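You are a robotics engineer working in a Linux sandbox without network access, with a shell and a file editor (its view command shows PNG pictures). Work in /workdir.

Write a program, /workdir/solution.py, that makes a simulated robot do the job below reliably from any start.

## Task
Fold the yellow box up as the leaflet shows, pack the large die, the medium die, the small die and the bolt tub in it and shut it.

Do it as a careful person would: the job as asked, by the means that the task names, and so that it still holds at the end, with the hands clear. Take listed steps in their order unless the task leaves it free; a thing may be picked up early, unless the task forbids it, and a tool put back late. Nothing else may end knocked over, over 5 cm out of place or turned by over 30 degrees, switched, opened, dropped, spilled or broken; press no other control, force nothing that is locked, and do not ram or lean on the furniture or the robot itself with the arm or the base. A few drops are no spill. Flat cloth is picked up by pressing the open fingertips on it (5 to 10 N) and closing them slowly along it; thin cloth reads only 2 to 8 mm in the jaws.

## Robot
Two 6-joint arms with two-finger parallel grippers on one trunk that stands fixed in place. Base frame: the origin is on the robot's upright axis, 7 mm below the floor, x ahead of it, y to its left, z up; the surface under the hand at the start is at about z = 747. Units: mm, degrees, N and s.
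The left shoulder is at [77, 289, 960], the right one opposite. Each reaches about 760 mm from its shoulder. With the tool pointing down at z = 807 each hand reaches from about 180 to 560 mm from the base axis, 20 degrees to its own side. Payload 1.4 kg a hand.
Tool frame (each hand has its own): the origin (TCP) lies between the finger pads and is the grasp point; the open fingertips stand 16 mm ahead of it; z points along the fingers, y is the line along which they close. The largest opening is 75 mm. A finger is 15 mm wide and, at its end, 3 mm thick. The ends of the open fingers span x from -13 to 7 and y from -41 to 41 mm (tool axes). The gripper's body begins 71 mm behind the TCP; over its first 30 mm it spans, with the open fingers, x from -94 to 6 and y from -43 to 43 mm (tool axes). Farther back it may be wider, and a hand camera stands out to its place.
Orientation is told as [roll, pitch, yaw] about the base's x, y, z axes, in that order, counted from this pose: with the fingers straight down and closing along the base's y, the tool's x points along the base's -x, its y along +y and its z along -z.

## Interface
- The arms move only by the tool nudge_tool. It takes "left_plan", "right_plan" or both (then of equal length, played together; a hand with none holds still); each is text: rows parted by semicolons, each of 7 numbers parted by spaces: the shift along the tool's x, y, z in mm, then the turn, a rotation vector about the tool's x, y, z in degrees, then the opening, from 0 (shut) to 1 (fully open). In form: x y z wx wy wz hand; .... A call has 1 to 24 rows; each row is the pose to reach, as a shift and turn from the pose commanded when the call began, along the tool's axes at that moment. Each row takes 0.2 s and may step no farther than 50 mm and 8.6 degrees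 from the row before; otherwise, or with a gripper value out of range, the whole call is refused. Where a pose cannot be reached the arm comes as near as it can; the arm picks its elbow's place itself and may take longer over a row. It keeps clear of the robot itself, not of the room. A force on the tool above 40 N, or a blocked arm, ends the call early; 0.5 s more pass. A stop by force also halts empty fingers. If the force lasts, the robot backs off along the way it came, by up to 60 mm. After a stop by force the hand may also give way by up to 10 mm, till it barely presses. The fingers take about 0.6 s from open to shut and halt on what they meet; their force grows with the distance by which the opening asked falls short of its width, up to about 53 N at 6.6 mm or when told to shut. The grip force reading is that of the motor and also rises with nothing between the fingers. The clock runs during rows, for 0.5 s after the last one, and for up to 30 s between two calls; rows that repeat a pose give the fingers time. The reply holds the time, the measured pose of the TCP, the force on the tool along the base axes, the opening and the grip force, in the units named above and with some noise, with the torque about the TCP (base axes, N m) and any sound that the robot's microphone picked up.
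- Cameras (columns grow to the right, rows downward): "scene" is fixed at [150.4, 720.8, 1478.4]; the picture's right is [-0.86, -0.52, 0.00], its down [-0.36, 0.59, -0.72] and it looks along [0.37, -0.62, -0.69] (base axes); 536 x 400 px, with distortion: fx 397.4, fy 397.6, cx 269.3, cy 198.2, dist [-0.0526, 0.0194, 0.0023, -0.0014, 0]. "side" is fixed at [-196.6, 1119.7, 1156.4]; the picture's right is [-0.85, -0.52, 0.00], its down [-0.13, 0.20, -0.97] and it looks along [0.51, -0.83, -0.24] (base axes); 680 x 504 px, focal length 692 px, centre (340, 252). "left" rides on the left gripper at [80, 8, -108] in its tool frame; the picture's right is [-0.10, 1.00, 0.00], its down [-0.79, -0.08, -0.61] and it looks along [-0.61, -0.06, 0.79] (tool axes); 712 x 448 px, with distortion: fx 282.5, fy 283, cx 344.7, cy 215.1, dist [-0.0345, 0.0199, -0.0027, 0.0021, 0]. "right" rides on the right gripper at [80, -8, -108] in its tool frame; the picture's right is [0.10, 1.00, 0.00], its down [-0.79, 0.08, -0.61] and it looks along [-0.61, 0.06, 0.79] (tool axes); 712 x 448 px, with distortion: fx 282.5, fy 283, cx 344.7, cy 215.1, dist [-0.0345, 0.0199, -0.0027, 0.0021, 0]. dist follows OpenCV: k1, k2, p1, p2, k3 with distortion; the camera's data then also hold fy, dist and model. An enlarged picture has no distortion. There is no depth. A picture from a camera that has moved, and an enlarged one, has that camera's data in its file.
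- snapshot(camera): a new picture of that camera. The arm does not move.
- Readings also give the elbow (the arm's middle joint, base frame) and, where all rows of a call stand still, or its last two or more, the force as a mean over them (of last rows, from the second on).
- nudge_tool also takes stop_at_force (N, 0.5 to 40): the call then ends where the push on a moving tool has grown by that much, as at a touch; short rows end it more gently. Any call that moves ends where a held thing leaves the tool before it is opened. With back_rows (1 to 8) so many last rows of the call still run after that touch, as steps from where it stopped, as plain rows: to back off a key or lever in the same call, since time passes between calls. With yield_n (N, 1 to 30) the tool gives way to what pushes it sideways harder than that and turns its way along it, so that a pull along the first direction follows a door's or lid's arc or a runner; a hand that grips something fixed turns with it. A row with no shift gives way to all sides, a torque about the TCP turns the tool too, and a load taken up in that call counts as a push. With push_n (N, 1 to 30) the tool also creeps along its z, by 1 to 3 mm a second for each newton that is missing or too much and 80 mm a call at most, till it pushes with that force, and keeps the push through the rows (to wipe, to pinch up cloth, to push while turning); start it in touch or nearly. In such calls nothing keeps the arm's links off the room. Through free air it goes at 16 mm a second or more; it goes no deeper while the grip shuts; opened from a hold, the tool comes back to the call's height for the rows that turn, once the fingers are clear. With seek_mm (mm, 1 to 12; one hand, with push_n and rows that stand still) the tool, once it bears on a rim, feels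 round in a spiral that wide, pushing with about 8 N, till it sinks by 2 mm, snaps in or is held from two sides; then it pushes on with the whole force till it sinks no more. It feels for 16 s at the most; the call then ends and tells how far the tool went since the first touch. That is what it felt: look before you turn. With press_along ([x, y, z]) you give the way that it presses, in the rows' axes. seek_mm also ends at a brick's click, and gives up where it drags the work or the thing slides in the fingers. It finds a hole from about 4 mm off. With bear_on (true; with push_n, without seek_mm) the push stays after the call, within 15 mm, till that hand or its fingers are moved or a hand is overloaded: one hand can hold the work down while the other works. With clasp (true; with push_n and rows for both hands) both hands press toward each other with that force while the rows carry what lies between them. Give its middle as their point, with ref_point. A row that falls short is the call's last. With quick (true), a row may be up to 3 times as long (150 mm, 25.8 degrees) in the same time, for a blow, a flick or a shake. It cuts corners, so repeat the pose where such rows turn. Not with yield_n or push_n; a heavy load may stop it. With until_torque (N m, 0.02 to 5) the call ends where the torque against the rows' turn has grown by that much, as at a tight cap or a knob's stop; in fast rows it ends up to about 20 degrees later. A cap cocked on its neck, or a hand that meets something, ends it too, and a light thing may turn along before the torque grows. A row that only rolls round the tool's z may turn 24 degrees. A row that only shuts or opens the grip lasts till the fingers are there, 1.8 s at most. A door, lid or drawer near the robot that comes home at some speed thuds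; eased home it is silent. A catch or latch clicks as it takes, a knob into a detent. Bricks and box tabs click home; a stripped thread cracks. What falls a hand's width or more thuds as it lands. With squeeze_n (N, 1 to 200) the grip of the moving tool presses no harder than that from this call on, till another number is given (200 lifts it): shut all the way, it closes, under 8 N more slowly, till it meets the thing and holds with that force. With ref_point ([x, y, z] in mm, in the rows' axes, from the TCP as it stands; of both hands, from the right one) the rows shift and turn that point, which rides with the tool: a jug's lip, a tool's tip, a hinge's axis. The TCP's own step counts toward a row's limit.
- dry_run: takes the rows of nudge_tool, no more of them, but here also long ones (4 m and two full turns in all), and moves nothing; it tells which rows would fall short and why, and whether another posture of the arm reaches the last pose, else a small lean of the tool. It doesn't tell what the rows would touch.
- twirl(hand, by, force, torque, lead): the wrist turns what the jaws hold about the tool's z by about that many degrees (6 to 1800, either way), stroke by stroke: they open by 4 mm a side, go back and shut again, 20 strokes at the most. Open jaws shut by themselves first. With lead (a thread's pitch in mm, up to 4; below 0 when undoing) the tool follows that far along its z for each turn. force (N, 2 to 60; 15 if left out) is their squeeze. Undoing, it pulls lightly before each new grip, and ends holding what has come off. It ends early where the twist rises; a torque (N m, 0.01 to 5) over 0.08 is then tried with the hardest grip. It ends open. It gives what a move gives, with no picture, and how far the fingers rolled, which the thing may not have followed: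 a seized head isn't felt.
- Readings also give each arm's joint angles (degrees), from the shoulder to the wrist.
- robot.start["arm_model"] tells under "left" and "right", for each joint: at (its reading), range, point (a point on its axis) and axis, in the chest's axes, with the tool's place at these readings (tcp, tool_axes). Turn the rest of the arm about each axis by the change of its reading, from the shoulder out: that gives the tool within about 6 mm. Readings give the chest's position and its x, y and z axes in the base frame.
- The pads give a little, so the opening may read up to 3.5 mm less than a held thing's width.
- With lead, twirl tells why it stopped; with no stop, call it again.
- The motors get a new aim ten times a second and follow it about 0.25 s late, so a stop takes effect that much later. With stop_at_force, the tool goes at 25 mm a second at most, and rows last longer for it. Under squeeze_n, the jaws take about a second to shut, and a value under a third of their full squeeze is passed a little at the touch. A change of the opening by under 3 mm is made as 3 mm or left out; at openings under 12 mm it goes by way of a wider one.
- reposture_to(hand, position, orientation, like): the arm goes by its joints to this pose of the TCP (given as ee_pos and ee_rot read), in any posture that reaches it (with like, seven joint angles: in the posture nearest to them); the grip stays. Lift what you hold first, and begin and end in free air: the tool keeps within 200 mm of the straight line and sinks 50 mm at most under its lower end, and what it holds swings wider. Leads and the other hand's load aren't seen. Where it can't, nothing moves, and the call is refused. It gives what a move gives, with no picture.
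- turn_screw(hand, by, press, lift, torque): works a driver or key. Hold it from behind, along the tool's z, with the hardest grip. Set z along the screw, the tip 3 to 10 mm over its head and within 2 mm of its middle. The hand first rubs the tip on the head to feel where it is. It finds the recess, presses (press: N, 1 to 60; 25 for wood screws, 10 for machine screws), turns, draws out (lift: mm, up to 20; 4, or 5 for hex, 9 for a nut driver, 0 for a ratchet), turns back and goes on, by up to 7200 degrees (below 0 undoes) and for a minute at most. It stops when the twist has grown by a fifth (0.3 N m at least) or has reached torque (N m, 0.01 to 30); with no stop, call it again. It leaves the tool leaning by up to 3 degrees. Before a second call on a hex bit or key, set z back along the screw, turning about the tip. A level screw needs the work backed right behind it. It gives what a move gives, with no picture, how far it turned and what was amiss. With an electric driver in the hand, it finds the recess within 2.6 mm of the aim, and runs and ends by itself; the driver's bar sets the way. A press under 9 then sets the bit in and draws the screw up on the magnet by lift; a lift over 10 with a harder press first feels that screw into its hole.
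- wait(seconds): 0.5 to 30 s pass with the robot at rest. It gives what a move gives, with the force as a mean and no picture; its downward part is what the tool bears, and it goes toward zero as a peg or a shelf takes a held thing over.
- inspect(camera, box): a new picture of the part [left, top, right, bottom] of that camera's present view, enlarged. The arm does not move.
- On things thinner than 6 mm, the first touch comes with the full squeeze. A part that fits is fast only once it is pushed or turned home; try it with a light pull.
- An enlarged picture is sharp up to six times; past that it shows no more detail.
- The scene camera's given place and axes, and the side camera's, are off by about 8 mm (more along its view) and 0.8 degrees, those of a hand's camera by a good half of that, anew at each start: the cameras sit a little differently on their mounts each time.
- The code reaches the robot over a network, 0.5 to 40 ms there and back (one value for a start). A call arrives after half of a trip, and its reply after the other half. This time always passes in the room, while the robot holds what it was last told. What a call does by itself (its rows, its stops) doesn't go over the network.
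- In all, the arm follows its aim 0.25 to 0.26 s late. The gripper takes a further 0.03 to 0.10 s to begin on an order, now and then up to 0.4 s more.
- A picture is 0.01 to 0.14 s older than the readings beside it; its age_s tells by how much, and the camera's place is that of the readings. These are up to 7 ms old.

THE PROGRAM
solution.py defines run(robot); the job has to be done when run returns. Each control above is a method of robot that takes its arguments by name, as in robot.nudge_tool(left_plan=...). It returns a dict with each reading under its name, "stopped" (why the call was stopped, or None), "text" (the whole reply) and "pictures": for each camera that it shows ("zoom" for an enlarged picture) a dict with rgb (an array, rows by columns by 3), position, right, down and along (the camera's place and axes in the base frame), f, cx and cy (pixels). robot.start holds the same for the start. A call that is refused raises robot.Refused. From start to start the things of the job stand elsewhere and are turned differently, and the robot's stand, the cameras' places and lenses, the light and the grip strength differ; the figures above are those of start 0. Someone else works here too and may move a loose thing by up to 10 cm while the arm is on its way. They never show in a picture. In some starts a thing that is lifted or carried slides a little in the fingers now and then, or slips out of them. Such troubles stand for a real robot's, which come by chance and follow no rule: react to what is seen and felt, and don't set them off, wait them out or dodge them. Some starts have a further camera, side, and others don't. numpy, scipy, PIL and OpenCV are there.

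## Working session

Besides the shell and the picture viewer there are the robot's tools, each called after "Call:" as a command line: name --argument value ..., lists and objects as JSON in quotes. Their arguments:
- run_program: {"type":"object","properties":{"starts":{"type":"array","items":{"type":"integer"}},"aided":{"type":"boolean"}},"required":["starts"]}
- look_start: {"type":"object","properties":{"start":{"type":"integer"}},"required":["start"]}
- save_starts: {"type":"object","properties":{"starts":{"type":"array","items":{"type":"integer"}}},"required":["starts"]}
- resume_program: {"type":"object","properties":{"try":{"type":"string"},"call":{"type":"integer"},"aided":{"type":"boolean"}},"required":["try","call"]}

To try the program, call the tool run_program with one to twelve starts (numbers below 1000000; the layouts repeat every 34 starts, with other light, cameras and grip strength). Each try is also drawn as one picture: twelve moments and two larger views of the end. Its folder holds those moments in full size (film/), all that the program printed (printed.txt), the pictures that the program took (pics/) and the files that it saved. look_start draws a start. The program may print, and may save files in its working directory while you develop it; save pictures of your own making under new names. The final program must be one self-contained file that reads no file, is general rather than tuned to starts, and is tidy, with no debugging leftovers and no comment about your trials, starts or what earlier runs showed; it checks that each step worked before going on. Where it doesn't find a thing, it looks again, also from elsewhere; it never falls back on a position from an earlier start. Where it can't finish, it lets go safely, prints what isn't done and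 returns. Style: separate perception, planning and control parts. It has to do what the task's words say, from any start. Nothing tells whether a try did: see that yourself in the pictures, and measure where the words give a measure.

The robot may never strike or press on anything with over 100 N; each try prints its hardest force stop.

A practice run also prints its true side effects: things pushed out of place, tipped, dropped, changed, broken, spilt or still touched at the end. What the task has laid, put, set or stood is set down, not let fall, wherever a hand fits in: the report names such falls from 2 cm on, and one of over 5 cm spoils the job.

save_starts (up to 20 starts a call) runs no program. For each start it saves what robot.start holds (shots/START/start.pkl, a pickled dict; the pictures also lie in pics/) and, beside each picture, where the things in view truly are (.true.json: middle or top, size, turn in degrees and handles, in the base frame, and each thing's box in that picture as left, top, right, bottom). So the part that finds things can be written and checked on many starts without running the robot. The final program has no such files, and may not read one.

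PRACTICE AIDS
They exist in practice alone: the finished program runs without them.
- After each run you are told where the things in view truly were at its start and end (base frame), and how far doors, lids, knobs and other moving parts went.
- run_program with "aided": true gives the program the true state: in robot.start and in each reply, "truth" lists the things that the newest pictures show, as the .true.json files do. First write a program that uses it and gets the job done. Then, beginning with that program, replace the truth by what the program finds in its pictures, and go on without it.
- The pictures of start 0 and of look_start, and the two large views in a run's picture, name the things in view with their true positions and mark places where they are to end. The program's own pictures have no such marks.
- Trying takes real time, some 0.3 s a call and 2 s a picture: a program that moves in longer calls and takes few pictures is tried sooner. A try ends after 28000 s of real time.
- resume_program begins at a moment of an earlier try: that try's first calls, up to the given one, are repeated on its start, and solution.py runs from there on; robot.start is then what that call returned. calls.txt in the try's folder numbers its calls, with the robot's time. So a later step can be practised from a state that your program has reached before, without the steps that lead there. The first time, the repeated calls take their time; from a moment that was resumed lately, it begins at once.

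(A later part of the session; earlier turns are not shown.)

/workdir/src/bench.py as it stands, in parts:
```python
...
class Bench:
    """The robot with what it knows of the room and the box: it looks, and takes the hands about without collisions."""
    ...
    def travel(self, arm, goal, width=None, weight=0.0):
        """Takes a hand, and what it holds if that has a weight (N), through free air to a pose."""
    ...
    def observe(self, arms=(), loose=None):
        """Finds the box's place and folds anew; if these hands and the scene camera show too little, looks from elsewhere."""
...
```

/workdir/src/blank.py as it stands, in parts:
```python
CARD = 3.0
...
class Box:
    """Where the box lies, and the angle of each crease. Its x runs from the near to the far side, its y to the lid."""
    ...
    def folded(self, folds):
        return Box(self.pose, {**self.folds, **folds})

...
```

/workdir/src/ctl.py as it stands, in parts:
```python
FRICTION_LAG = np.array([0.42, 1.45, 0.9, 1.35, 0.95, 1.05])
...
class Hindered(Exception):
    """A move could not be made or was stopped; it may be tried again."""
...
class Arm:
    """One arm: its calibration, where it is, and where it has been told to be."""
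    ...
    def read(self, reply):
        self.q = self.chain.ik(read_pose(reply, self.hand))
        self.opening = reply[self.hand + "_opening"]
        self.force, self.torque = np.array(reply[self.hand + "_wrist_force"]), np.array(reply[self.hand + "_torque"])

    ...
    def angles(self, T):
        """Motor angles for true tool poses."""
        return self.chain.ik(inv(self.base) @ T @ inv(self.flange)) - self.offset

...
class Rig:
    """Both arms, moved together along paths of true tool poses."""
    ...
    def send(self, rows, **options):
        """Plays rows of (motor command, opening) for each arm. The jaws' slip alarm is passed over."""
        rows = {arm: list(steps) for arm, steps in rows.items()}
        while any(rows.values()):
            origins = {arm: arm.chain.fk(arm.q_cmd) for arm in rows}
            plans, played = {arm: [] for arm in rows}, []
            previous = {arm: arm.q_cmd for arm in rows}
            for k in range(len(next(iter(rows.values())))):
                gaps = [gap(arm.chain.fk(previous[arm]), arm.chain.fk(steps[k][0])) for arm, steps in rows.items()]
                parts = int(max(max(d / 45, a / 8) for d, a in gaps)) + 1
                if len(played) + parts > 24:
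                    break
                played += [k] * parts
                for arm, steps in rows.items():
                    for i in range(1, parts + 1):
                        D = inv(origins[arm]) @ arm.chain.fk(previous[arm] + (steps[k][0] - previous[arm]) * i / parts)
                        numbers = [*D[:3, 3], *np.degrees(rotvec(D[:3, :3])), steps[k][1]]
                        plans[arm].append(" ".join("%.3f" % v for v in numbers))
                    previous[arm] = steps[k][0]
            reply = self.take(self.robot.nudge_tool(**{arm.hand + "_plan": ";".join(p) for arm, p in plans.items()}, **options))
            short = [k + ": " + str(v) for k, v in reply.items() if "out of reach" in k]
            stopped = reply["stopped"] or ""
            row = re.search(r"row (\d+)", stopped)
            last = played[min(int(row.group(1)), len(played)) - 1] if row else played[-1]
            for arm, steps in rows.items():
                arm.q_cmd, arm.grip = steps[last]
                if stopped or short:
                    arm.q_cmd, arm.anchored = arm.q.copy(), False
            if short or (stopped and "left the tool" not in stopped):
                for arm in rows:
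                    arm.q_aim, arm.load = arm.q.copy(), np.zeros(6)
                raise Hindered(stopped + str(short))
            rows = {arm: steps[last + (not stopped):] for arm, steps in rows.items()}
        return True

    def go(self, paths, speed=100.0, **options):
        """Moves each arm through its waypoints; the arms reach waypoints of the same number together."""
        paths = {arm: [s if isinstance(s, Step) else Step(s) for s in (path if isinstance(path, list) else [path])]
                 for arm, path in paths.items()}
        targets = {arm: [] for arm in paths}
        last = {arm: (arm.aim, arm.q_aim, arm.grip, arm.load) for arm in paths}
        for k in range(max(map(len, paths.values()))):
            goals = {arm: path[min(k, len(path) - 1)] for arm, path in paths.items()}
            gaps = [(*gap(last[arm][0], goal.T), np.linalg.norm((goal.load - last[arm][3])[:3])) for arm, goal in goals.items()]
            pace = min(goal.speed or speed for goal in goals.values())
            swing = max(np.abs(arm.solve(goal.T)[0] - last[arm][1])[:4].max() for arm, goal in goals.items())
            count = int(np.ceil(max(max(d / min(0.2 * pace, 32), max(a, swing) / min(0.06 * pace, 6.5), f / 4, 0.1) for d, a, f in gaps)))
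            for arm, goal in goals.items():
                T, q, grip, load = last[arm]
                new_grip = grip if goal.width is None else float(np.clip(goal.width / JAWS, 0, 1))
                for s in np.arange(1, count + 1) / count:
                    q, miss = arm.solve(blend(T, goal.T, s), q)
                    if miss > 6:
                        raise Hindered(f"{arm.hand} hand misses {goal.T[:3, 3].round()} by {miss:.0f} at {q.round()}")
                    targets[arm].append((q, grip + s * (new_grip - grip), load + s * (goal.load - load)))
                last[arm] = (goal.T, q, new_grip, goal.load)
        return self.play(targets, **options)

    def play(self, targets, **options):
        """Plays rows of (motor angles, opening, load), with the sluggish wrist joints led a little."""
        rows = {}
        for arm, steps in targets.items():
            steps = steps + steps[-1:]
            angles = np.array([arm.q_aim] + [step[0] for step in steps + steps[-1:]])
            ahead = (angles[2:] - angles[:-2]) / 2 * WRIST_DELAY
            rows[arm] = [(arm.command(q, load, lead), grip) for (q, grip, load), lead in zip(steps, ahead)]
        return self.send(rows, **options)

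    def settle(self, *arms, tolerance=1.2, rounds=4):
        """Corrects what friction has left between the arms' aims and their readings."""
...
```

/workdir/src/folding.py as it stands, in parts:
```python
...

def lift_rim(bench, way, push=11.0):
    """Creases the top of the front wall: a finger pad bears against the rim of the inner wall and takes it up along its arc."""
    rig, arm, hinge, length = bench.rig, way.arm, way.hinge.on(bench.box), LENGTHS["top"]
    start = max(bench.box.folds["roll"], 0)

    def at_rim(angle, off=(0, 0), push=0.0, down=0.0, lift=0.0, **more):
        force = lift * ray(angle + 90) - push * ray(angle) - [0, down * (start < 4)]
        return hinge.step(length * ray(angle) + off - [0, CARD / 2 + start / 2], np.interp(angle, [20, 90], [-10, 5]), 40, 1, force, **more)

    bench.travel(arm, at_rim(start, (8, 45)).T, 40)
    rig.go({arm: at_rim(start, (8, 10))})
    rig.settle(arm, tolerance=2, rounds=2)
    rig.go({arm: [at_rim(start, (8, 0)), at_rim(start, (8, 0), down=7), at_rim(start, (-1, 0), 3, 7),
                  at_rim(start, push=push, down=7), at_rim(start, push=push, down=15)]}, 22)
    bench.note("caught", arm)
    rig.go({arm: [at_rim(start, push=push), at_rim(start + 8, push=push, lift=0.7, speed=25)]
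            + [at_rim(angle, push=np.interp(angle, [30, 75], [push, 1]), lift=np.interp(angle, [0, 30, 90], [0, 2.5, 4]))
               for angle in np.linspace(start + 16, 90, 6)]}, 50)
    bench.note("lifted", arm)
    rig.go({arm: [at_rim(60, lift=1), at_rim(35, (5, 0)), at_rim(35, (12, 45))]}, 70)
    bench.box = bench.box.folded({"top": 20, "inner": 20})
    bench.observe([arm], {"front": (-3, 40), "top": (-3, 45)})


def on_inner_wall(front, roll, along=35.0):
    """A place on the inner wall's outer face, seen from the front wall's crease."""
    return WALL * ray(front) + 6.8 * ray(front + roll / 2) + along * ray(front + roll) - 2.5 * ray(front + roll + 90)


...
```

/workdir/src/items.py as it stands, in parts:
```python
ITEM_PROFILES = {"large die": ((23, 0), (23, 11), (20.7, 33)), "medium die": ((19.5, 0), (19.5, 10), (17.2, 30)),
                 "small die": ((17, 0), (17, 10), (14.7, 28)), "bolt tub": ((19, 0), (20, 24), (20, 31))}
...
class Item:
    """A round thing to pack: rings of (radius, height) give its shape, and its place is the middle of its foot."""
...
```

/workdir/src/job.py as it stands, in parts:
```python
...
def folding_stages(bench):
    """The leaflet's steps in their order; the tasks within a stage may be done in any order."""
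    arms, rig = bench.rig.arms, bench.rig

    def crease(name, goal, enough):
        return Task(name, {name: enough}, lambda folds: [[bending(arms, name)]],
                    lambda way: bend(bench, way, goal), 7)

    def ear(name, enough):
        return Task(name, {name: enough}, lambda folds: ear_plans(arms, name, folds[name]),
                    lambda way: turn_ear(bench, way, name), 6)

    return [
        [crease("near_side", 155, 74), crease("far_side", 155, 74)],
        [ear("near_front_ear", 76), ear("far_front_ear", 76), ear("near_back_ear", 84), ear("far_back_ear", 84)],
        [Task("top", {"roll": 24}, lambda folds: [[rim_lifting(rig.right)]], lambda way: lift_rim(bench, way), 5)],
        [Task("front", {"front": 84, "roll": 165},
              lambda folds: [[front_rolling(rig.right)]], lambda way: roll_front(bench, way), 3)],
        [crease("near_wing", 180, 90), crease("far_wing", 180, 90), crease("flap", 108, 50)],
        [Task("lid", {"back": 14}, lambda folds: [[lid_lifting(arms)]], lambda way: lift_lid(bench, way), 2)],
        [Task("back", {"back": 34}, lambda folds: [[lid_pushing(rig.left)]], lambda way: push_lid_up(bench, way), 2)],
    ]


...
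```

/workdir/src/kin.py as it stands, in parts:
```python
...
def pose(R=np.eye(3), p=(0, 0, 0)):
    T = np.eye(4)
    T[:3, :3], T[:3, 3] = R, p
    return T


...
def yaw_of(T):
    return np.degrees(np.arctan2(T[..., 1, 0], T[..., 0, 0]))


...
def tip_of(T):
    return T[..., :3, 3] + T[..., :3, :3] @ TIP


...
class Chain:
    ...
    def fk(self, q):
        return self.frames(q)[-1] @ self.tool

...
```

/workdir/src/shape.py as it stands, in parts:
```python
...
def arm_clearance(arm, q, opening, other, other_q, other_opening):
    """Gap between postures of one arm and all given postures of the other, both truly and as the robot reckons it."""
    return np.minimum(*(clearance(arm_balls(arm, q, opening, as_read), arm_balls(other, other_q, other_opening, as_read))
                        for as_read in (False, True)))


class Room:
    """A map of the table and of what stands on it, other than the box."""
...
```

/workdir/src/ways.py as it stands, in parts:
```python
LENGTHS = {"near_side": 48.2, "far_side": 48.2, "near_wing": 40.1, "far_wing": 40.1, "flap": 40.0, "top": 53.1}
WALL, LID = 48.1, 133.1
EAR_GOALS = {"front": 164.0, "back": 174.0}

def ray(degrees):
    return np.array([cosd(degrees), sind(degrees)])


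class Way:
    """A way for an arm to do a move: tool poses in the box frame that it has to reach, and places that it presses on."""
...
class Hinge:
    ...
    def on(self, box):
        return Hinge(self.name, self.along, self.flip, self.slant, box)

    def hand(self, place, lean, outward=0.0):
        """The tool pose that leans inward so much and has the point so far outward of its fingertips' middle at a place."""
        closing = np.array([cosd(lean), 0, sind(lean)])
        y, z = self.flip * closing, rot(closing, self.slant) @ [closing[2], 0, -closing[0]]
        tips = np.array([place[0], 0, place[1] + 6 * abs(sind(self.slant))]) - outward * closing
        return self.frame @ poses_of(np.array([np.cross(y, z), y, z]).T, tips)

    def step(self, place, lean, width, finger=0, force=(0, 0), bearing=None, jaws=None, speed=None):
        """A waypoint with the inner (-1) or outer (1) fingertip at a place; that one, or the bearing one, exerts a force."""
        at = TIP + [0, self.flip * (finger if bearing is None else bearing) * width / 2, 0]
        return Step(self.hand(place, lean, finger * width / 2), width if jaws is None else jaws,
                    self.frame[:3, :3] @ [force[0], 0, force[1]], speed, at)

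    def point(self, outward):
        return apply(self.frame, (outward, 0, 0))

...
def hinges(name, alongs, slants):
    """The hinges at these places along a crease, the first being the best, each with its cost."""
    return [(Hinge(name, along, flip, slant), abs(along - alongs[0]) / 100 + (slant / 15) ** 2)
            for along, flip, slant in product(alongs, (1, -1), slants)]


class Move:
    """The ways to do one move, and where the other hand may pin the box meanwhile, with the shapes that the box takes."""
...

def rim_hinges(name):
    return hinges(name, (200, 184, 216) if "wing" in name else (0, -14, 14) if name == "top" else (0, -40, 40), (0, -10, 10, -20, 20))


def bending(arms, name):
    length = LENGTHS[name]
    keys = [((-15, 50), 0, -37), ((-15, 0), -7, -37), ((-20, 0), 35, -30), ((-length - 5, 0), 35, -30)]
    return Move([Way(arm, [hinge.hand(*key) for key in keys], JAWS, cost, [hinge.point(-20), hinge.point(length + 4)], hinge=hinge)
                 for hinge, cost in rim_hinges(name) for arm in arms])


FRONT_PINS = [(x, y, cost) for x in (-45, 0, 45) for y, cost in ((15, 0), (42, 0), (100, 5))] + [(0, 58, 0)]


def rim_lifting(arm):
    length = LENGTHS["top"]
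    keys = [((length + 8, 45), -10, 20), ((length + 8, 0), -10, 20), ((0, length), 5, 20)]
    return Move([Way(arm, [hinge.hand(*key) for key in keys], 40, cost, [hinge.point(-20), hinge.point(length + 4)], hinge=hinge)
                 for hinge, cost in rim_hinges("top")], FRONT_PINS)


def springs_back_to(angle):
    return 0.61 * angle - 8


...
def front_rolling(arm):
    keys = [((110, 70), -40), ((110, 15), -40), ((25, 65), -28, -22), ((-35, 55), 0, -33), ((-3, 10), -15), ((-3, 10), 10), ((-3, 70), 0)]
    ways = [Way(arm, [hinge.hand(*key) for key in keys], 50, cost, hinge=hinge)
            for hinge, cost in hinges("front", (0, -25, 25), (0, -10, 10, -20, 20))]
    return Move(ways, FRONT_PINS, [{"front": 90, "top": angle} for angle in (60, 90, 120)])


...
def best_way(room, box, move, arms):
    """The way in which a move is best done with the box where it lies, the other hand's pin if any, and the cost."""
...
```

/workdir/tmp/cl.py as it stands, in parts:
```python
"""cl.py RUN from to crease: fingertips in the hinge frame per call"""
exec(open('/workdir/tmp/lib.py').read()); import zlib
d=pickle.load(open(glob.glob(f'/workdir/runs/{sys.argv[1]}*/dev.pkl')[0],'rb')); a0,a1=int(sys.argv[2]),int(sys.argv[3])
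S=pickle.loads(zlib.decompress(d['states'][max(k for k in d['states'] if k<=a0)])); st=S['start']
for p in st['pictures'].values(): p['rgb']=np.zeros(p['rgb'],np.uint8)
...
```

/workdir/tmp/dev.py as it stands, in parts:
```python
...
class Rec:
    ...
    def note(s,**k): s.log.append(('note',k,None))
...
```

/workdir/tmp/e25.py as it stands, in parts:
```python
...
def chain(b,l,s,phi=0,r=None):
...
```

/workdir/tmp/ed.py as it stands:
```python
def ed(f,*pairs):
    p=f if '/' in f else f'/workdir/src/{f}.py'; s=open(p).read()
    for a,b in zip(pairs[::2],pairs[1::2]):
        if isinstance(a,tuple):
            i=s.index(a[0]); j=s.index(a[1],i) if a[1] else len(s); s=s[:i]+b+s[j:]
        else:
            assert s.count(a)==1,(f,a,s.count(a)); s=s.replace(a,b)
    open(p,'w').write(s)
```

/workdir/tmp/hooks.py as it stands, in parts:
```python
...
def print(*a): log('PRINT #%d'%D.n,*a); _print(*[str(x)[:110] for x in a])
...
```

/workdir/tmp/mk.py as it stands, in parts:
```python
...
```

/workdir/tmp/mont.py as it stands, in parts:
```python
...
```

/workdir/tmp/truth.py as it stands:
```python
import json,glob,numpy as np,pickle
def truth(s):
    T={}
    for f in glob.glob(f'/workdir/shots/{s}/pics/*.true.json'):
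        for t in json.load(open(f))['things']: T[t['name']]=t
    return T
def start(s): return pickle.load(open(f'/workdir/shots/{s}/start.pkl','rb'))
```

```bash
cd /workdir && python tmp/cl.py 102_start21 308 316 top right | cut -c1-170;  python tmp/cl.py 102_start21 371 376 top right | cut -c1-170; python tmp/cl.py 102_start21 393 397 top right | cut -c1-170
```

```text
309 in [34.1 32.6] out [73.7 26.8] y -11 lean -8.4 op 40.0 ff 0 F [-0.  -0.5  2.1] [ 36.  31. 110.  27.  83.  61.] x [  1.  -57.    1.5] sh 0.21
310 in [32.8  5.4] out [72.3 -0.7] y -11 lean -8.9 op 40.0 ff 0 F [ 1.9  1.5 14. ] [ 36.  35. 112.  21.  83.  61.] x [  1.  -57.    1.3] sh -0.32
311 in [33.7  7.1] out [73.2  1. ] y -8 lean -8.8 op 40.0 ff 1 F [ 2.1 -0.7  3.6] [ 35.  35. 112.  21.  83.  61.] x [  0.3 -57.    1.2] sh 0.13
312 in [30.5  8.8] out [70.   2.4] y -6 lean -9.1 op 40.0 ff 0 F [ 2.8 -0.3 -0.3] [ 35.  35. 111.  21.  83.  61.] x [ -0.1 -57.    0.9] sh 0.62
313 in [25.5  3.6] out [65.6 -2.3] y -8 lean -8.4 op 40.5 ff 3 F [ 8.5  3.2 21.7] [ 36.  37. 109.  22.  83.  62.] x [  0.2 -57.    1.4] sh -0.27
315 in [ 1.6 29.2] out [41.4 37.9] y -5 lean 12.3 op 40.7 ff 4 F [14.8 -1.5  1.5] [42. 53. 71. 63. 93. 67.] x [  1.  -57.    0.8] sh 1.16
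316 in [ 0.8 29.8] out [40.5 38.6] y -5 lean 12.5 op 40.7 ff 3 F [12.7 -0.3  1.6] [42. 53. 71. 63. 93. 67.] x [  1.  -57.    0.9] sh 1.17
372 in [26.2  3.9] out [66.6 -1.4] y -10 lean -7.5 op 40.7 ff 3 F [ 8.3 -0.6 22.6] [  51.   31.  119.   18.   86. -104.] x [-0.6 57.   0. ] sh -0.23
374 in [-53.   35.4] out [-13.   36.4] y -12 lean 1.4 op 40.0 ff 0 F [ 7.3 -0.4  0. ] [  54.   47.   80.   50.   87. -102.] x [-2.1 57.  -1. ] sh 1.07
375 in [-51.7  35.2] out [-11.8  36.4] y -12 lean 1.7 op 40.0 ff 0 F [ 8.1 -0.8  0.3] [  54.   47.   80.   51.   87. -102.] x [-2. 57. -1.] sh 1.04
394 in [20.3  5. ] out [60.3 -1.2] y -8 lean -8.9 op 40.5 ff 3 F [ 7.  -0.5 21.4] [  51.   31.  119.   17.   86. -104.] x [-0.8 57.   0.1] sh -0.25
396 in [ 2.6 27.2] out [42.3 36.4] y -6 lean 13.0 op 40.7 ff 3 F [12.8  0.7  3.1] [  53.   48.   81.   60.   90. -100.] x [ 0.4 57.  -0.8] sh 1.07
```

```bash
cd /workdir && cat > tmp/h1.py <<'E'
exec(open('/workdir/tmp/lib.py').read()); import zlib
for r in ('101_start21','101_start26','101_start10','102_start21'):
    d=pickle.load(open(f'/workdir/runs/{r}/dev.pkl','rb'))
    for k in (0,1):
        E=[];L=[];Z=[];last=None
        for n,z in d['states'].items():
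            S=pickle.loads(zlib.decompress(z)); x=S['arms'][k]
            if last is not None and np.allclose(last,x['q_aim']): continue
            last=x['q_aim']; E.append(x['q']-x['q_cmd']); L.append(x['lead'])
            if not Z:
                st=S['start']
                for p in st['pictures'].values(): p['rgb']=np.zeros(p['rgb'],np.uint8)
                a=Arm(st,x['hand'])
            Z.append(tip_of(a.chain.fk(x['q']))-tip_of(a.chain.fk(x['q_aim'])))
        E,L,Z=np.array(E),np.array(L),np.array(Z); R=E+L*FRICTION_LAG
        print(r,k,len(E),'mean',R.mean(0).round(2),'sd',R.std(0).round(2),'tip',Z.mean(0),Z.std(0))
E
python tmp/h1.py
```

```text
101_start21 0 23 mean [ 0.1  0.1  0.2  0.  -0.  -0. ] sd [0.2 0.4 0.4 0.8 0.4 0.3] tip [-1.9  0.3 -1. ] [1.7 1.5 2.9]
101_start21 1 8 mean [ 0.1  0.5  2.5 -1.1 -0.1 -0.4] sd [0.4 0.7 2.1 1.  0.6 0.4] tip [ -9.9  -4.7 -13.6] [5.8 4.2 9. ]
101_start26 0 22 mean [-0.   0.2  0.1  0.2 -0.2 -0. ] sd [0.1 0.5 0.4 0.5 0.4 0.3] tip [-2.3 -0.1 -1.6] [2.7 1.3 3.2]
101_start26 1 10 mean [-0.5  1.7 -1.3  1.5 -0.8  0.2] sd [0.3 0.8 1.  0.8 1.1 0.5] tip [-1.6 -2.3 -6.4] [2.8 1.5 3.4]
101_start10 0 27 mean [ 0.1  0.3 -0.1  0.4  0.1  0.1] sd [0.1 0.5 0.2 0.5 0.3 0.4] tip [-1.9  0.6 -1.5] [2.2 1.5 3.1]
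101_start10 1 9 mean [-0.3  0.1 -1.7  1.4  0.2  0.4] sd [0.2 1.  2.  1.1 0.3 0.4] tip [ 3.9 -0.3  5.6] [4.6 2.3 3.7]
102_start21 0 6 mean [-0.2  0.6 -0.2  0.5 -0.4 -0.1] sd [0.1 0.2 0.2 0.1 0.1 0.1] tip [-2.1  0.6 -2.7] [1.  1.  0.7]
102_start21 1 6 mean [ 0.2  1.1  2.5 -0.9 -0.4 -0.6] sd [0.2 0.3 0.2 0.1 0.2 0.3] tip [-13.1  -8.9 -17.8] [0.7 0.5 1.4]
```

```bash
cd /workdir && cat > tmp/h1.py <<'E'
exec(open('/workdir/tmp/lib.py').read()); import zlib
for r in sys.argv[1:]:
    d=pickle.load(open(f'/workdir/runs/{r}/dev.pkl','rb')); print(r)
    ev=[(n,k+' '+str(x.get('stopped'))[:150]) for n,k,x in d['calls'] if x.get('stopped') or k=='reposture_to']
    for k in (1,):
        last=None
        for n,z in d['states'].items():
            S=pickle.loads(zlib.decompress(z)); x=S['arms'][k]
            if last is not None and np.allclose(last,x['q_aim']): continue
            last=x['q_aim']; ev.append((n,str(x['q']-x['q_cmd']+x['lead']*FRICTION_LAG)+str(x['q'].round())))
    for e in sorted(ev): print(*e)
E
python tmp/h1.py 101_start21 101_start26 101_start10| cut -c1-200
```

```text
101_start21
1 reposture_to None
2 reposture_to None
59 [ 0.2 -0.  -0.  -0.2 -0.3  0. ][ 45.  24. 109.  27. 102. -15.]
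76 [-0.3 -0.4  0.3  0.3  0.3  0.2][-16.  23.  83.  69.  89. -13.]
114 nudge_tool stopped in row 21 (left hand): the held thing left the tool; the commanded pose is now the measured one
121 reposture_to None
201 [-0.3  1.   2.8 -1.5 -0.1 -0.4][30. 38. 92. 48. 89. 82.]
220 [ 0.1  1.4  2.3 -1.1 -0.8 -0.9][26. 40. 91. 45. 78. 47.]
240 [ 0.3  0.   5.7 -2.5  0.  -0.3][47. 59. 54. 65. 89. 13.]
276 [ 1.  -0.2  6.  -2.7 -0.8 -0.8][41. 62. 48. 69. 87. 56.]
299 [ 0.5  0.9  2.2 -0.8 -0.5 -0.1][ 55.  16. 126.  16.  82. -43.]
315 [-0.2  1.4  1.2 -0.3  1.1 -0.8][-16.  24.  84.  69.  89. -14.]
380 nudge_tool stopped in row 12 (left hand): the held thing left the tool; the commanded pose is now the measured one
387 reposture_to None
101_start26
1 reposture_to None
2 reposture_to None
63 [ 0.  -0.  -0.   0.3  0.1  0.7][ 27.  48.  68.  78. 100.  89.]
79 [-0.3  0.7 -0.4  0.1  0.  -0.4][-30.  25.  81.  71.  89.  49.]
188 nudge_tool stopped in row 1 (left hand): the held thing left the tool; the commanded pose is now the measured one
196 reposture_to None
215 [-0.4  2.1 -1.4  1.7 -0.9 -0.8][41. 41. 84. 55. 88. 95.]
234 [-0.7  2.4 -1.8  1.8 -0.4 -0.2][37. 40. 87. 47. 80. 62.]
251 [-0.4  1.3 -1.1  1.8 -0.9  0.8][ 30.  21. 134. -12.  67.  62.]
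272 [-0.6  1.6 -1.   1.9 -1.2  0.3][ 33.  30. 108.  29.  71.  97.]
302 [-1.2  2.5 -2.9  2.2 -1.5  0.3][52. 52. 62. 64. 88. 82.]
321 [-0.4  1.7 -0.2  0.9 -0.9  0.5][ 20.  35. 114.   7.  54.  66.]
339 [-0.3  2.6 -1.1  1.7  0.9  0.4][-30.  27.  80.  72.  90.  49.]
415 [-1.   2.3 -2.9  2.5 -3.6  0.2][52. 51. 62. 60. 93. 51.]
101_start10
1 reposture_to None
2 reposture_to None
55 [ 0.1  0.3  0.2 -0.5 -0.2 -0.3][ 23.  23. 121.   1.  83. -84.]
199 nudge_tool stopped in row 21 (left hand): the held thing left the tool; the commanded pose is now the measured one
208 reposture_to None
229 [-0.7  1.1 -2.8  2.3  0.6  1. ][44. 54. 60. 61. 89. 12.]
248 [-0.4  0.4 -1.6  1.3  0.  -0. ][26. 51. 66. 48. 86. 16.]
268 [-0.3  0.3 -1.8  1.5 -0.2  0.1][27. 49. 70. 56. 87. 47.]
286 [-0.2 -0.1 -1.2  1.1  0.2  0.6][23. 40. 87. 41. 81. 44.]
318 [-0.3 -1.2 -0.1  0.4  0.3  0.7][ 16.  35. 115.   4.  53.  61.]
340 [-0.1 -1.2 -0.7  1.2  0.8  0.6][ 40.  18. 136.  -7.  76.  95.]
356 [-0.6 -0.8 -0.3  1.1  0.1  0.8][-16.  22.  83.  70.  87. -17.]
386 nudge_tool stopped in row 14 (left hand): the held thing left the tool; the commanded pose is now the measured one
393 reposture_to None
465 [-0.4  2.1 -6.7  3.7  0.5  0.1][41. 53. 58. 55. 93. 27.]
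```

```bash
cd /workdir
python - <<'E'
exec(open('tmp/ed.py').read())
ed('ctl',('''            for arm, steps in rows.items():
                arm.q_cmd, arm.grip = steps[last]''','    def go(self'),'''            for arm, steps in rows.items():
                arm.q_cmd, arm.grip = steps[last]
            rows = {arm: steps[last + (not stopped):] for arm, steps in rows.items()}
            if stopped or short:
                count = max(map(len, rows.values()))
                rows = {arm: rows.get(arm, [(arm.q_cmd, arm.grip)] * count) for arm in self.arms}
                for arm in self.arms:
                    arm.q_cmd, arm.anchored = arm.q.copy(), False
            if short or (stopped and "left the tool" not in stopped):
                for arm in self.arms:
                    arm.q_aim, arm.load = arm.q.copy(), np.zeros(6)
                raise Hindered(stopped or "a pose is out of reach")

''','''short = [k + ": " + str(v) for k, v in reply.items() if "out of reach" in k]''','''short = any("out of reach" in key for key in reply)''',
'''for each arm. The jaws' slip alarm is passed over."""''','''for each arm.

        A stop resets the commands of both arms; if it is only the jaws' slip alarm, the rows go on."""''',
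'        return self.play(targets, **options)','        self.play(targets, **options)','        return self.send(rows, **options)','        self.send(rows, **options)')
ed('ways',('def rim_hinges','def bending'),'',"for hinge, cost in rim_hinges(name) for arm in arms])",'''for hinge, cost in hinges(name, (200, 184, 216) if "wing" in name else (0, -40, 40), SLANTS) for arm in arms])''',
('FRONT_PINS = ','def springs_back_to'),'''def rim_lifting(arm):
    length = LENGTHS["top"]
    keys = [(length + 10, 45), (length + 10, 0), length * ray(RIM_GOAL)]
    ways = [Way(arm, [hinge.hand(key, -32, 13) for key in keys], 26, cost, [hinge.point(-12), hinge.point(length + 6)], hinge=hinge)
            for hinge, cost in hinges("top", (0, -47, 47), SLANTS)]
    return Move(ways, [(x, -106, 0) for x in (-65, -30, 30, 65)], [{"top": RIM_GOAL}])


''','EAR_GOALS =','SLANTS = (0, -10, 10, -20, 20)\nRIM_GOAL = 74.0\nEAR_GOALS =',
'''    return Move(ways, FRONT_PINS, [''','''    pins = [(x, y, cost) for x in (-45, 0, 45) for y, cost in ((15, 0), (42, 0), (100, 5))] + [(0, 58, 0)]
    return Move(ways, pins, [''','hinges("front", (0, -25, 25), (0, -10, 10, -20, 20))','hinges("front", (0, -25, 25), SLANTS)')
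ed('folding',('def lift_rim','def on_inner_wall'),'''def lift_rim(bench, way):
    """Creases the top of the pinned front wall: a sloping finger pad scoops up the rim of the inner wall."""
    rig, arm, hinge, length = bench.rig, way.arm, way.hinge.on(bench.box), LENGTHS["top"]
    start = max(bench.box.folds["roll"], 0)

    def at_rim(angle, off=(0, 0), push=0.0, lift=0.0, **more):
        place = length * ray(angle) + off - [0, CARD / 2 + start / 2 + (angle - start) / 25]
        return hinge.step(place, -32, 26, 1, lift * ray(angle + 90) - push * ray(angle), **more)

    down = -4.0 * (start < 6)
    bench.travel(arm, at_rim(start, (10, 45)).T, 26)
    rig.go({arm: at_rim(start, (10, 10))})
    rig.settle(arm, tolerance=2, rounds=2)
    rig.go({arm: [at_rim(start, (10, 0)), at_rim(start, (10, 0), 0, down), at_rim(start, (-2, 0), 3, down),
                  at_rim(start, (-2, 0), 13, down), at_rim(start, (-2, 0), 13, down)]}, 22)
    bench.note("caught", arm)
    rig.go({arm: [at_rim(start, push=13), at_rim(start + 8, push=12, lift=1, speed=25)]
            + [at_rim(angle, push=np.interp(angle, [15, 60], [11, 1]), lift=np.interp(angle, [0, 30], [0, 4]))
               for angle in np.linspace(start + 16, RIM_GOAL, 6)]}, 50)
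    bench.note("lifted", arm)
    rig.go({arm: [at_rim(50, lift=1), at_rim(28, (6, 0)), at_rim(28, (40, 45))]}, 70)
    bench.box = bench.box.folded({"top": 15, "inner": 15})
    bench.observe([arm], {"top": (-3, 45)})


'''))
ed('job','{"roll": 24}','{"roll": 20}')
E
cat tmp/mock.py | head -60; cat > tmp/h2.py <<'E'
"""h2.py RUN call: loads a checkpoint as bench b (offline)"""
exec(open('/workdir/tmp/lib.py').read()); import zlib,time
def load(run,n):
    d=pickle.load(open(glob.glob(f'/workdir/runs/{run}*/dev.pkl')[0],'rb')); S=pickle.loads(zlib.decompress(d['states'][n])); st=S['start']
    for p in st['pictures'].values(): p['rgb']=np.zeros(p['rgb'],np.uint8)
    b=Bench(type('R',(),dict(start=st)))
    for a,x in zip(b.rig.arms,S['arms']): x.pop('chain'); a.__dict__.update(x)
    b.room=Room(*S['room'][0]); b.room.items=[Item(n) for n in ITEM_PROFILES]
    for i,x in zip(b.room.items,S['room'][1]): i.place=x['place']
    b.box=Box(*S['box']); b.rests=S['rests']; b.eyes.corrections=S['corr']; return b,d
E
python - <<'E'
exec(open('/workdir/tmp/h2.py').read())
for r,n in (('101_start21',299),('101_start26',321),('101_start10',340)):
    b,d=load(r,n); t=time.time()
    for mv in (rim_lifting,front_rolling):
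        w,p,c=best_way(b.room,b.box,mv(b.rig.right),b.rig.arms); L=b.rig.left
        print(r,b.box.pose[:2,3],yaw_of(b.box.pose).round(),'cost %.1f'%c,w and ((w.hinge.along,w.hinge.flip,w.hinge.slant),tip_of(p),p[:3,2]*10,arm_clearance(L,L.angles(b.box.pose@p),0,w.arm,w.arm.angles(b.box.pose@w.keys),w.opening).round()))
E
```

```text
# smoke test: kinematic robot, start pictures only
import sys,os; os.chdir('/tmp'); sys.path.insert(0,'/workdir/tmp')
from truth import start,truth
exec(open('/workdir/solution.py').read())
class Mock:
    Refused=ValueError
    def __init__(s,n): s.start=start(n); s.r={k:v for k,v in s.start.items() if k not in('pictures','truth')}; s.r['stopped']=None; s.T={h:read_pose(s.r,h) for h in('left','right')}; s.m={h:inv(s.T[h])@View(s.start['pictures'][h]).pose for h in s.T}
    def put(s,h,T): s.T[h]=T; s.r[h+'_ee_pos']=T[:3,3]; s.r[h+'_ee_rot']=Rotation.from_matrix(T[:3,:3]@TOOL_DOWN).as_euler('xyz',degrees=True)
    def nudge_tool(s,**k):
        for h in s.T:
            if h+'_plan' in k: rows=k[h+'_plan'].split(';'); v=np.array(rows[-1].split(),float); s.put(h,s.T[h]@nudged(np.r_[v[3:6],v[:3]])); s.r[h+'_opening']=v[6]*75+.01
        s.r['t']+=.2*len(rows)+.5; return dict(s.r)
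    def reposture_to(s,hand,position,orientation): s.put(hand,read_pose({hand+'_ee_pos':position,hand+'_ee_rot':orientation},hand)); return dict(s.r)
    def snapshot(s,camera):
        p=dict(s.start['pictures'][camera])
        if camera in s.T: C=s.T[camera]@s.m[camera]; p.update(position=C[:3,3],right=C[:3,0],down=C[:3,1],along=C[:3,2])
        return dict(s.r,pictures={camera:p})
    def inspect(s,camera,box): return dict(s.r,pictures={'zoom':s.snapshot(camera)['pictures'][camera]})
    def wait(s,seconds): return dict(s.r)
locate_camera=lambda *a:True
_mr=map_room; map_room=lambda v,b:_mr(v[-2:][:1],b)
_tb=track_box
def track_box(b,v,l):
    if len(D.obs)<3: _tb(b,v,l)
    return b,dict.fromkeys(NAMES,0)
agreement=lambda *a:(1,999)
calibrate_mount=lambda *a:True
TT=truth(int(sys.argv[1]))
find_items=lambda items,pl,v,b:{i:np.r_[TT[i.name]['centre'][:2],b.pose[2,3]] if i.place is None else i.place for i in items}
item_scores=lambda *a:np.ones((2,1))*bool(a[2])
pinpoint=lambda i,n,*a:(n,1,1)
check_hold=lambda *a:None
Bench.note=lambda *a:None
run(Mock(int(sys.argv[1]))); _print('\n'.join(D.out[-int(sys.argv[2]):]))
101_start21 [401.  113.6] -23.0 cost 0.1 ((0, -1, 0), array([ 0. , 58. ,  3.5]), array([ 0.9, -1.5, -9.8]), np.float64(64.0))
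101_start21 [401.  113.6] -23.0 cost 3.1 ((25, -1, 10), array([ 0. , 58. ,  4.8]), array([-0. , -3.4, -9.4]), np.float64(50.0))
101_start26 [359.4 172.7] -2.0 cost 1.1 ((-14, -1, 10), array([ 0. , 58. ,  4.8]), array([-0. , -3.4, -9.4]), np.float64(65.0))
101_start26 [359.4 172.7] -2.0 cost 10.4 ((0, -1, 20), array([ 0., 58.,  3.]), array([ 1.7, -3. , -9.4]), np.float64(32.0))
101_start10 [427.7 145.5] -26.0 cost 0.1 ((0, 1, 0), array([ 0. , 58. ,  3.5]), array([-0.9, -1.5, -9.8]), np.float64(60.0))
101_start10 [427.7 145.5] -26.0 cost 23.1 ((25, 1, 20), array([ 0. , 58. ,  4.8]), array([-0. , -3.4, -9.4]), np.float64(37.0))  File "<stdin>", line 58
    '''))
        ^
SyntaxError: unmatched ')'
```

```bash
ls -t /tmp/bash_jobs.*/ | head -3; ls /tmp/bash_jobs.*/$(ls -t /tmp/bash_jobs.*/ | sed -n 2p)
```

```text
db70bb8189af
db70bb8189af
```

```bash
cd /workdir && cat > tmp/e.py <<'E'
exec(open('tmp/ed.py').read())
ed('ctl',('''            for arm, steps in rows.items():
                arm.q_cmd, arm.grip = steps[last]''','    def go(self'),'''            for arm, steps in rows.items():
                arm.q_cmd, arm.grip = steps[last]
            rows = {arm: steps[last + (not stopped):] for arm, steps in rows.items()}
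            if stopped or short:
                count = max(map(len, rows.values()))
                rows = {arm: rows.get(arm, [(arm.q_cmd, arm.grip)] * count) for arm in self.arms}
                for arm in self.arms:
                    arm.q_cmd, arm.anchored = arm.q.copy(), False
            if short or (stopped and "left the tool" not in stopped):
                for arm in self.arms:
                    arm.q_aim, arm.load = arm.q.copy(), np.zeros(6)
                raise Hindered(stopped or "a pose is out of reach")

''','''short = [k + ": " + str(v) for k, v in reply.items() if "out of reach" in k]''','''short = any("out of reach" in key for key in reply)''',
'''for each arm. The jaws' slip alarm is passed over."""''','''for each arm.

        A stop resets the commands of both arms; if it is only the jaws' slip alarm, the rows go on."""''',
'        return self.play(targets, **options)','        self.play(targets, **options)','        return self.send(rows, **options)','        self.send(rows, **options)')
ed('ways',('def rim_hinges','def bending'),'',"for hinge, cost in rim_hinges(name) for arm in arms])",'''for hinge, cost in hinges(name, (200, 184, 216) if "wing" in name else (0, -40, 40), SLANTS) for arm in arms])''',
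('FRONT_PINS = ','def springs_back_to'),'''def rim_lifting(arm):
    length = LENGTHS["top"]
    keys = [(length + 10, 45), (length + 10, 0), length * ray(RIM_GOAL)]
    ways = [Way(arm, [hinge.hand(key, -32, 13) for key in keys], 26, cost, [hinge.point(-12), hinge.point(length + 6)], hinge=hinge)
            for hinge, cost in hinges("top", (0, -47, 47), SLANTS)]
    return Move(ways, [(x, -106, 0) for x in (-65, -30, 30, 65)], [{"top": RIM_GOAL}])


''','EAR_GOALS =','SLANTS = (0, -10, 10, -20, 20)\nRIM_GOAL = 74.0\nEAR_GOALS =',
'''    return Move(ways, FRONT_PINS, [''','''    pins = [(x, y, cost) for x in (-45, 0, 45) for y, cost in ((15, 0), (42, 0), (100, 5))] + [(0, 58, 0)]
    return Move(ways, pins, [''','hinges("front", (0, -25, 25), (0, -10, 10, -20, 20))','hinges("front", (0, -25, 25), SLANTS)')
ed('folding',('def lift_rim','def on_inner_wall'),'''def lift_rim(bench, way):
    """Creases the top of the pinned front wall: a sloping finger pad scoops up the rim of the inner wall."""
    rig, arm, hinge, length = bench.rig, way.arm, way.hinge.on(bench.box), LENGTHS["top"]
    start = max(bench.box.folds["roll"], 0)

    def at_rim(angle, off=(0, 0), push=0.0, lift=0.0, **more):
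        place = length * ray(angle) + off - [0, CARD / 2 + start / 2 + (angle - start) / 25]
        return hinge.step(place, -32, 26, 1, lift * ray(angle + 90) - push * ray(angle), **more)

    down = -4.0 * (start < 6)
    bench.travel(arm, at_rim(start, (10, 45)).T, 26)
    rig.go({arm: at_rim(start, (10, 10))})
    rig.settle(arm, tolerance=2, rounds=2)
    rig.go({arm: [at_rim(start, (10, 0)), at_rim(start, (10, 0), 0, down), at_rim(start, (-2, 0), 3, down),
                  at_rim(start, (-2, 0), 13, down), at_rim(start, (-2, 0), 13, down)]}, 22)
    bench.note("caught", arm)
    rig.go({arm: [at_rim(start, push=13), at_rim(start + 8, push=12, lift=1, speed=25)]
            + [at_rim(angle, push=np.interp(angle, [15, 60], [11, 1]), lift=np.interp(angle, [0, 30], [0, 4]))
               for angle in np.linspace(start + 16, RIM_GOAL, 6)]}, 50)
    bench.note("lifted", arm)
    rig.go({arm: [at_rim(50, lift=1), at_rim(28, (6, 0)), at_rim(28, (40, 45))]}, 70)
    bench.box = bench.box.folded({"top": 15, "inner": 15})
    bench.observe([arm], {"top": (-3, 45)})


''')
ed('job','{"roll": 24}','{"roll": 20}')
E
python tmp/e.py; cat > tmp/h3.py <<'E'
exec(open('/workdir/tmp/h2.py').read())
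for r,n in (('101_start21',299),('101_start26',321),('101_start10',340)):
    b,d=load(r,n); t=time.time()
    for mv in (rim_lifting,):
        w,p,c=best_way(b.room,b.box,mv(b.rig.right),b.rig.arms); L=b.rig.left
        print(r,b.box.pose[:2,3],yaw_of(b.box.pose).round(),'cost %.1f'%c,w and ((w.hinge.along,w.hinge.flip,w.hinge.slant),tip_of(p),p[:3,2]*10,arm_clearance(L,L.angles(b.box.pose@p),0,w.arm,w.arm.angles(b.box.pose@w.keys),w.opening).round()))
E
python tmp/h3.py; grep -n "^ATTITUDES\|^TILTS" -A2 src/*.py; cat src/plan.py | sed -n 1,75p
```

```text
101_start21 [401.  113.6] -23.0 cost 3.5 ((0, -1, -10), array([ -65. , -106. ,    5.6]), array([ 2.5, -4.3, -8.7]), np.float64(42.0))
101_start26 [359.4 172.7] -2.0 cost 4.5 ((0, -1, 20), array([  65., -106.,    3.]), array([-1.7, -3. , -9.4]), np.float64(43.0))
101_start10 [427.7 145.5] -26.0 cost 3.9 ((0, 1, 10), array([  65. , -106. ,    3.9]), array([ 0.9, -1.5, -9.8]), np.float64(40.0))
src/plan.py:9:ATTITUDES, TILTS = all_attitudes()
src/plan.py-10-JOINT_STEPS = np.array([4.0, 4.5, 4.5, 6.5, 6.5, 7.5])
src/plan.py-11-
def all_attitudes():
    """Tool orientations, upright or tilted up to 40 degrees any way, and their tilts."""
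    tilts = [(0, 0)] + list(product((10, 20, 30, 40), range(0, 360, 30)))
    R = [rot([-sind(way), cosd(way), 0], tilt) @ rot("z", heading) @ TOOL_DOWN
         for tilt, way in tilts for heading in range(0, 360, 15)]
    return np.array(R), np.repeat([tilt for tilt, _ in tilts], 24)


ATTITUDES, TILTS = all_attitudes()
JOINT_STEPS = np.array([4.0, 4.5, 4.5, 6.5, 6.5, 7.5])


def shortfall(value, least, scale):
    """A cost that is nil down to the least value wanted and grows steeply below it."""
    return (np.maximum(least - value, 0) / scale) ** 4


def strain(arm, q):
    """Cost of postures near a joint's limit or with the arm stretched out."""
    slack = arm.slack(q)
    return shortfall(slack, 13, 5) + 100 * (slack < 3) + (np.maximum(60 - q[..., 2], 0) / 15) ** 2


def crowding(room, arm, q, opening):
    """Cost of postures near the trunk or the things on the table."""
    balls = arm_balls(arm, q, opening)
    trunk = np.minimum(trunk_clearance(balls), trunk_clearance(arm_balls(arm, q, opening, as_read=True)))
    return shortfall(trunk, 24, 10) + shortfall(room.clearance(balls), 16, 7)


def raised(arm, T, level):
    """Motor angles with the fingertips raised to a level, and drawn in if the reach asks for it."""
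    T = above(T, max(0, level - tip_of(T)[2]))
    inward = unit((arm.chain.points[0] - T[:3, 3]) * [1, 1, 0])
    q = arm.angles(np.array([pose(p=inward * pull) @ T for pull in range(0, 160, 10)]))
    return np.clip(q[(arm.slack(q) > 4).argmax()], arm.chain.low + 2, arm.chain.high - 2)


def route(room, box, arm, other, goal, opening, carried=0.0):
    """Motor angles, row by row, that take a hand through free air to a pose, and by how much (mm) they lack room."""
    end = arm.solve(goal)[0]
    best = (np.inf, None)
    for height, drawn_in in ((0, 0), (75, 0), (110, 0), (160, 0), (110, 90), (160, 170), (240, 0), (240, 120)):
        stops = [arm.q_aim, raised(arm, arm.aim, room.level + height), raised(arm, goal, room.level + height), end]
        if drawn_in:
            middle = arm.pose_at((stops[1] + stops[2]) / 2)
            stops.insert(2, raised(arm, pose(p=(0, arm.side * drawn_in, 0)) @ middle, room.level + height))
        rows = np.vstack([np.linspace(a, b, int(np.ceil(np.max(np.abs(b - a) / JOINT_STEPS) - 0.02)) + 1)[1:]
                          for a, b in zip(stops, stops[1:])] + [end])
        q = np.vstack([arm.q_aim, rows])
        centres, radii = balls = arm_balls(arm, q, opening)
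        gaps = np.array([box.clearance(balls) - carried, room.clearance(balls) - carried, trunk_clearance(balls),
                         (centres[..., 2] - radii).min(1) - room.level,
                         arm_clearance(arm, q, opening, other, other.q_aim, other.opening)])
        wanted = np.minimum([18, 22, 25, 25, 55], gaps[:, [0, -1]].min(1) - 3)
        lack = (wanted - gaps.min(1)).max()
        if lack < best[0]:
            best = (lack, rows)
        if lack <= 0:
            break
    return best[1], best[0]


def in_hand_view(arm, poses, points):
    """For tool poses, how large each point looks to the hand camera: nil where the fingers or the frame hide it."""
    cameras = poses @ arm.mount
    local = (points - cameras[..., None, :3, 3]) @ cameras[..., :3, :3]
    depth = np.maximum(local[..., 2], 1)
    across, down = np.abs(local[..., 0]) / depth, local[..., 1] / depth
    return ((across < 1.15) & (down > -0.7) & (down < np.clip(across - 0.5, 0, 0.6))) * 200 / np.linalg.norm(local, axis=-1)


def lookouts(room, box, arm, other, points, heights=(80, 130), count=150):
    """Free postures from which the hand camera has the best view of some points, the best first."""
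    tips = np.array(list(product(range(240, 600, 40), arm.side * np.arange(-280, 480, 40), room.level + np.array(heights))))
```

```bash
cd /workdir && python tmp/mk.py && timeout 500 python tmp/mock.py 10 6 | cut -c1-200
```

```text
2325 lines
The box is folded, packed and shut.
#500 t=775 pack -
#527 t=806 pack -
#555 t=840 pack -
#562 t=842 shut -
PRINT #590 The box is folded, packed and shut.
END #592 t=889 wall 37
```

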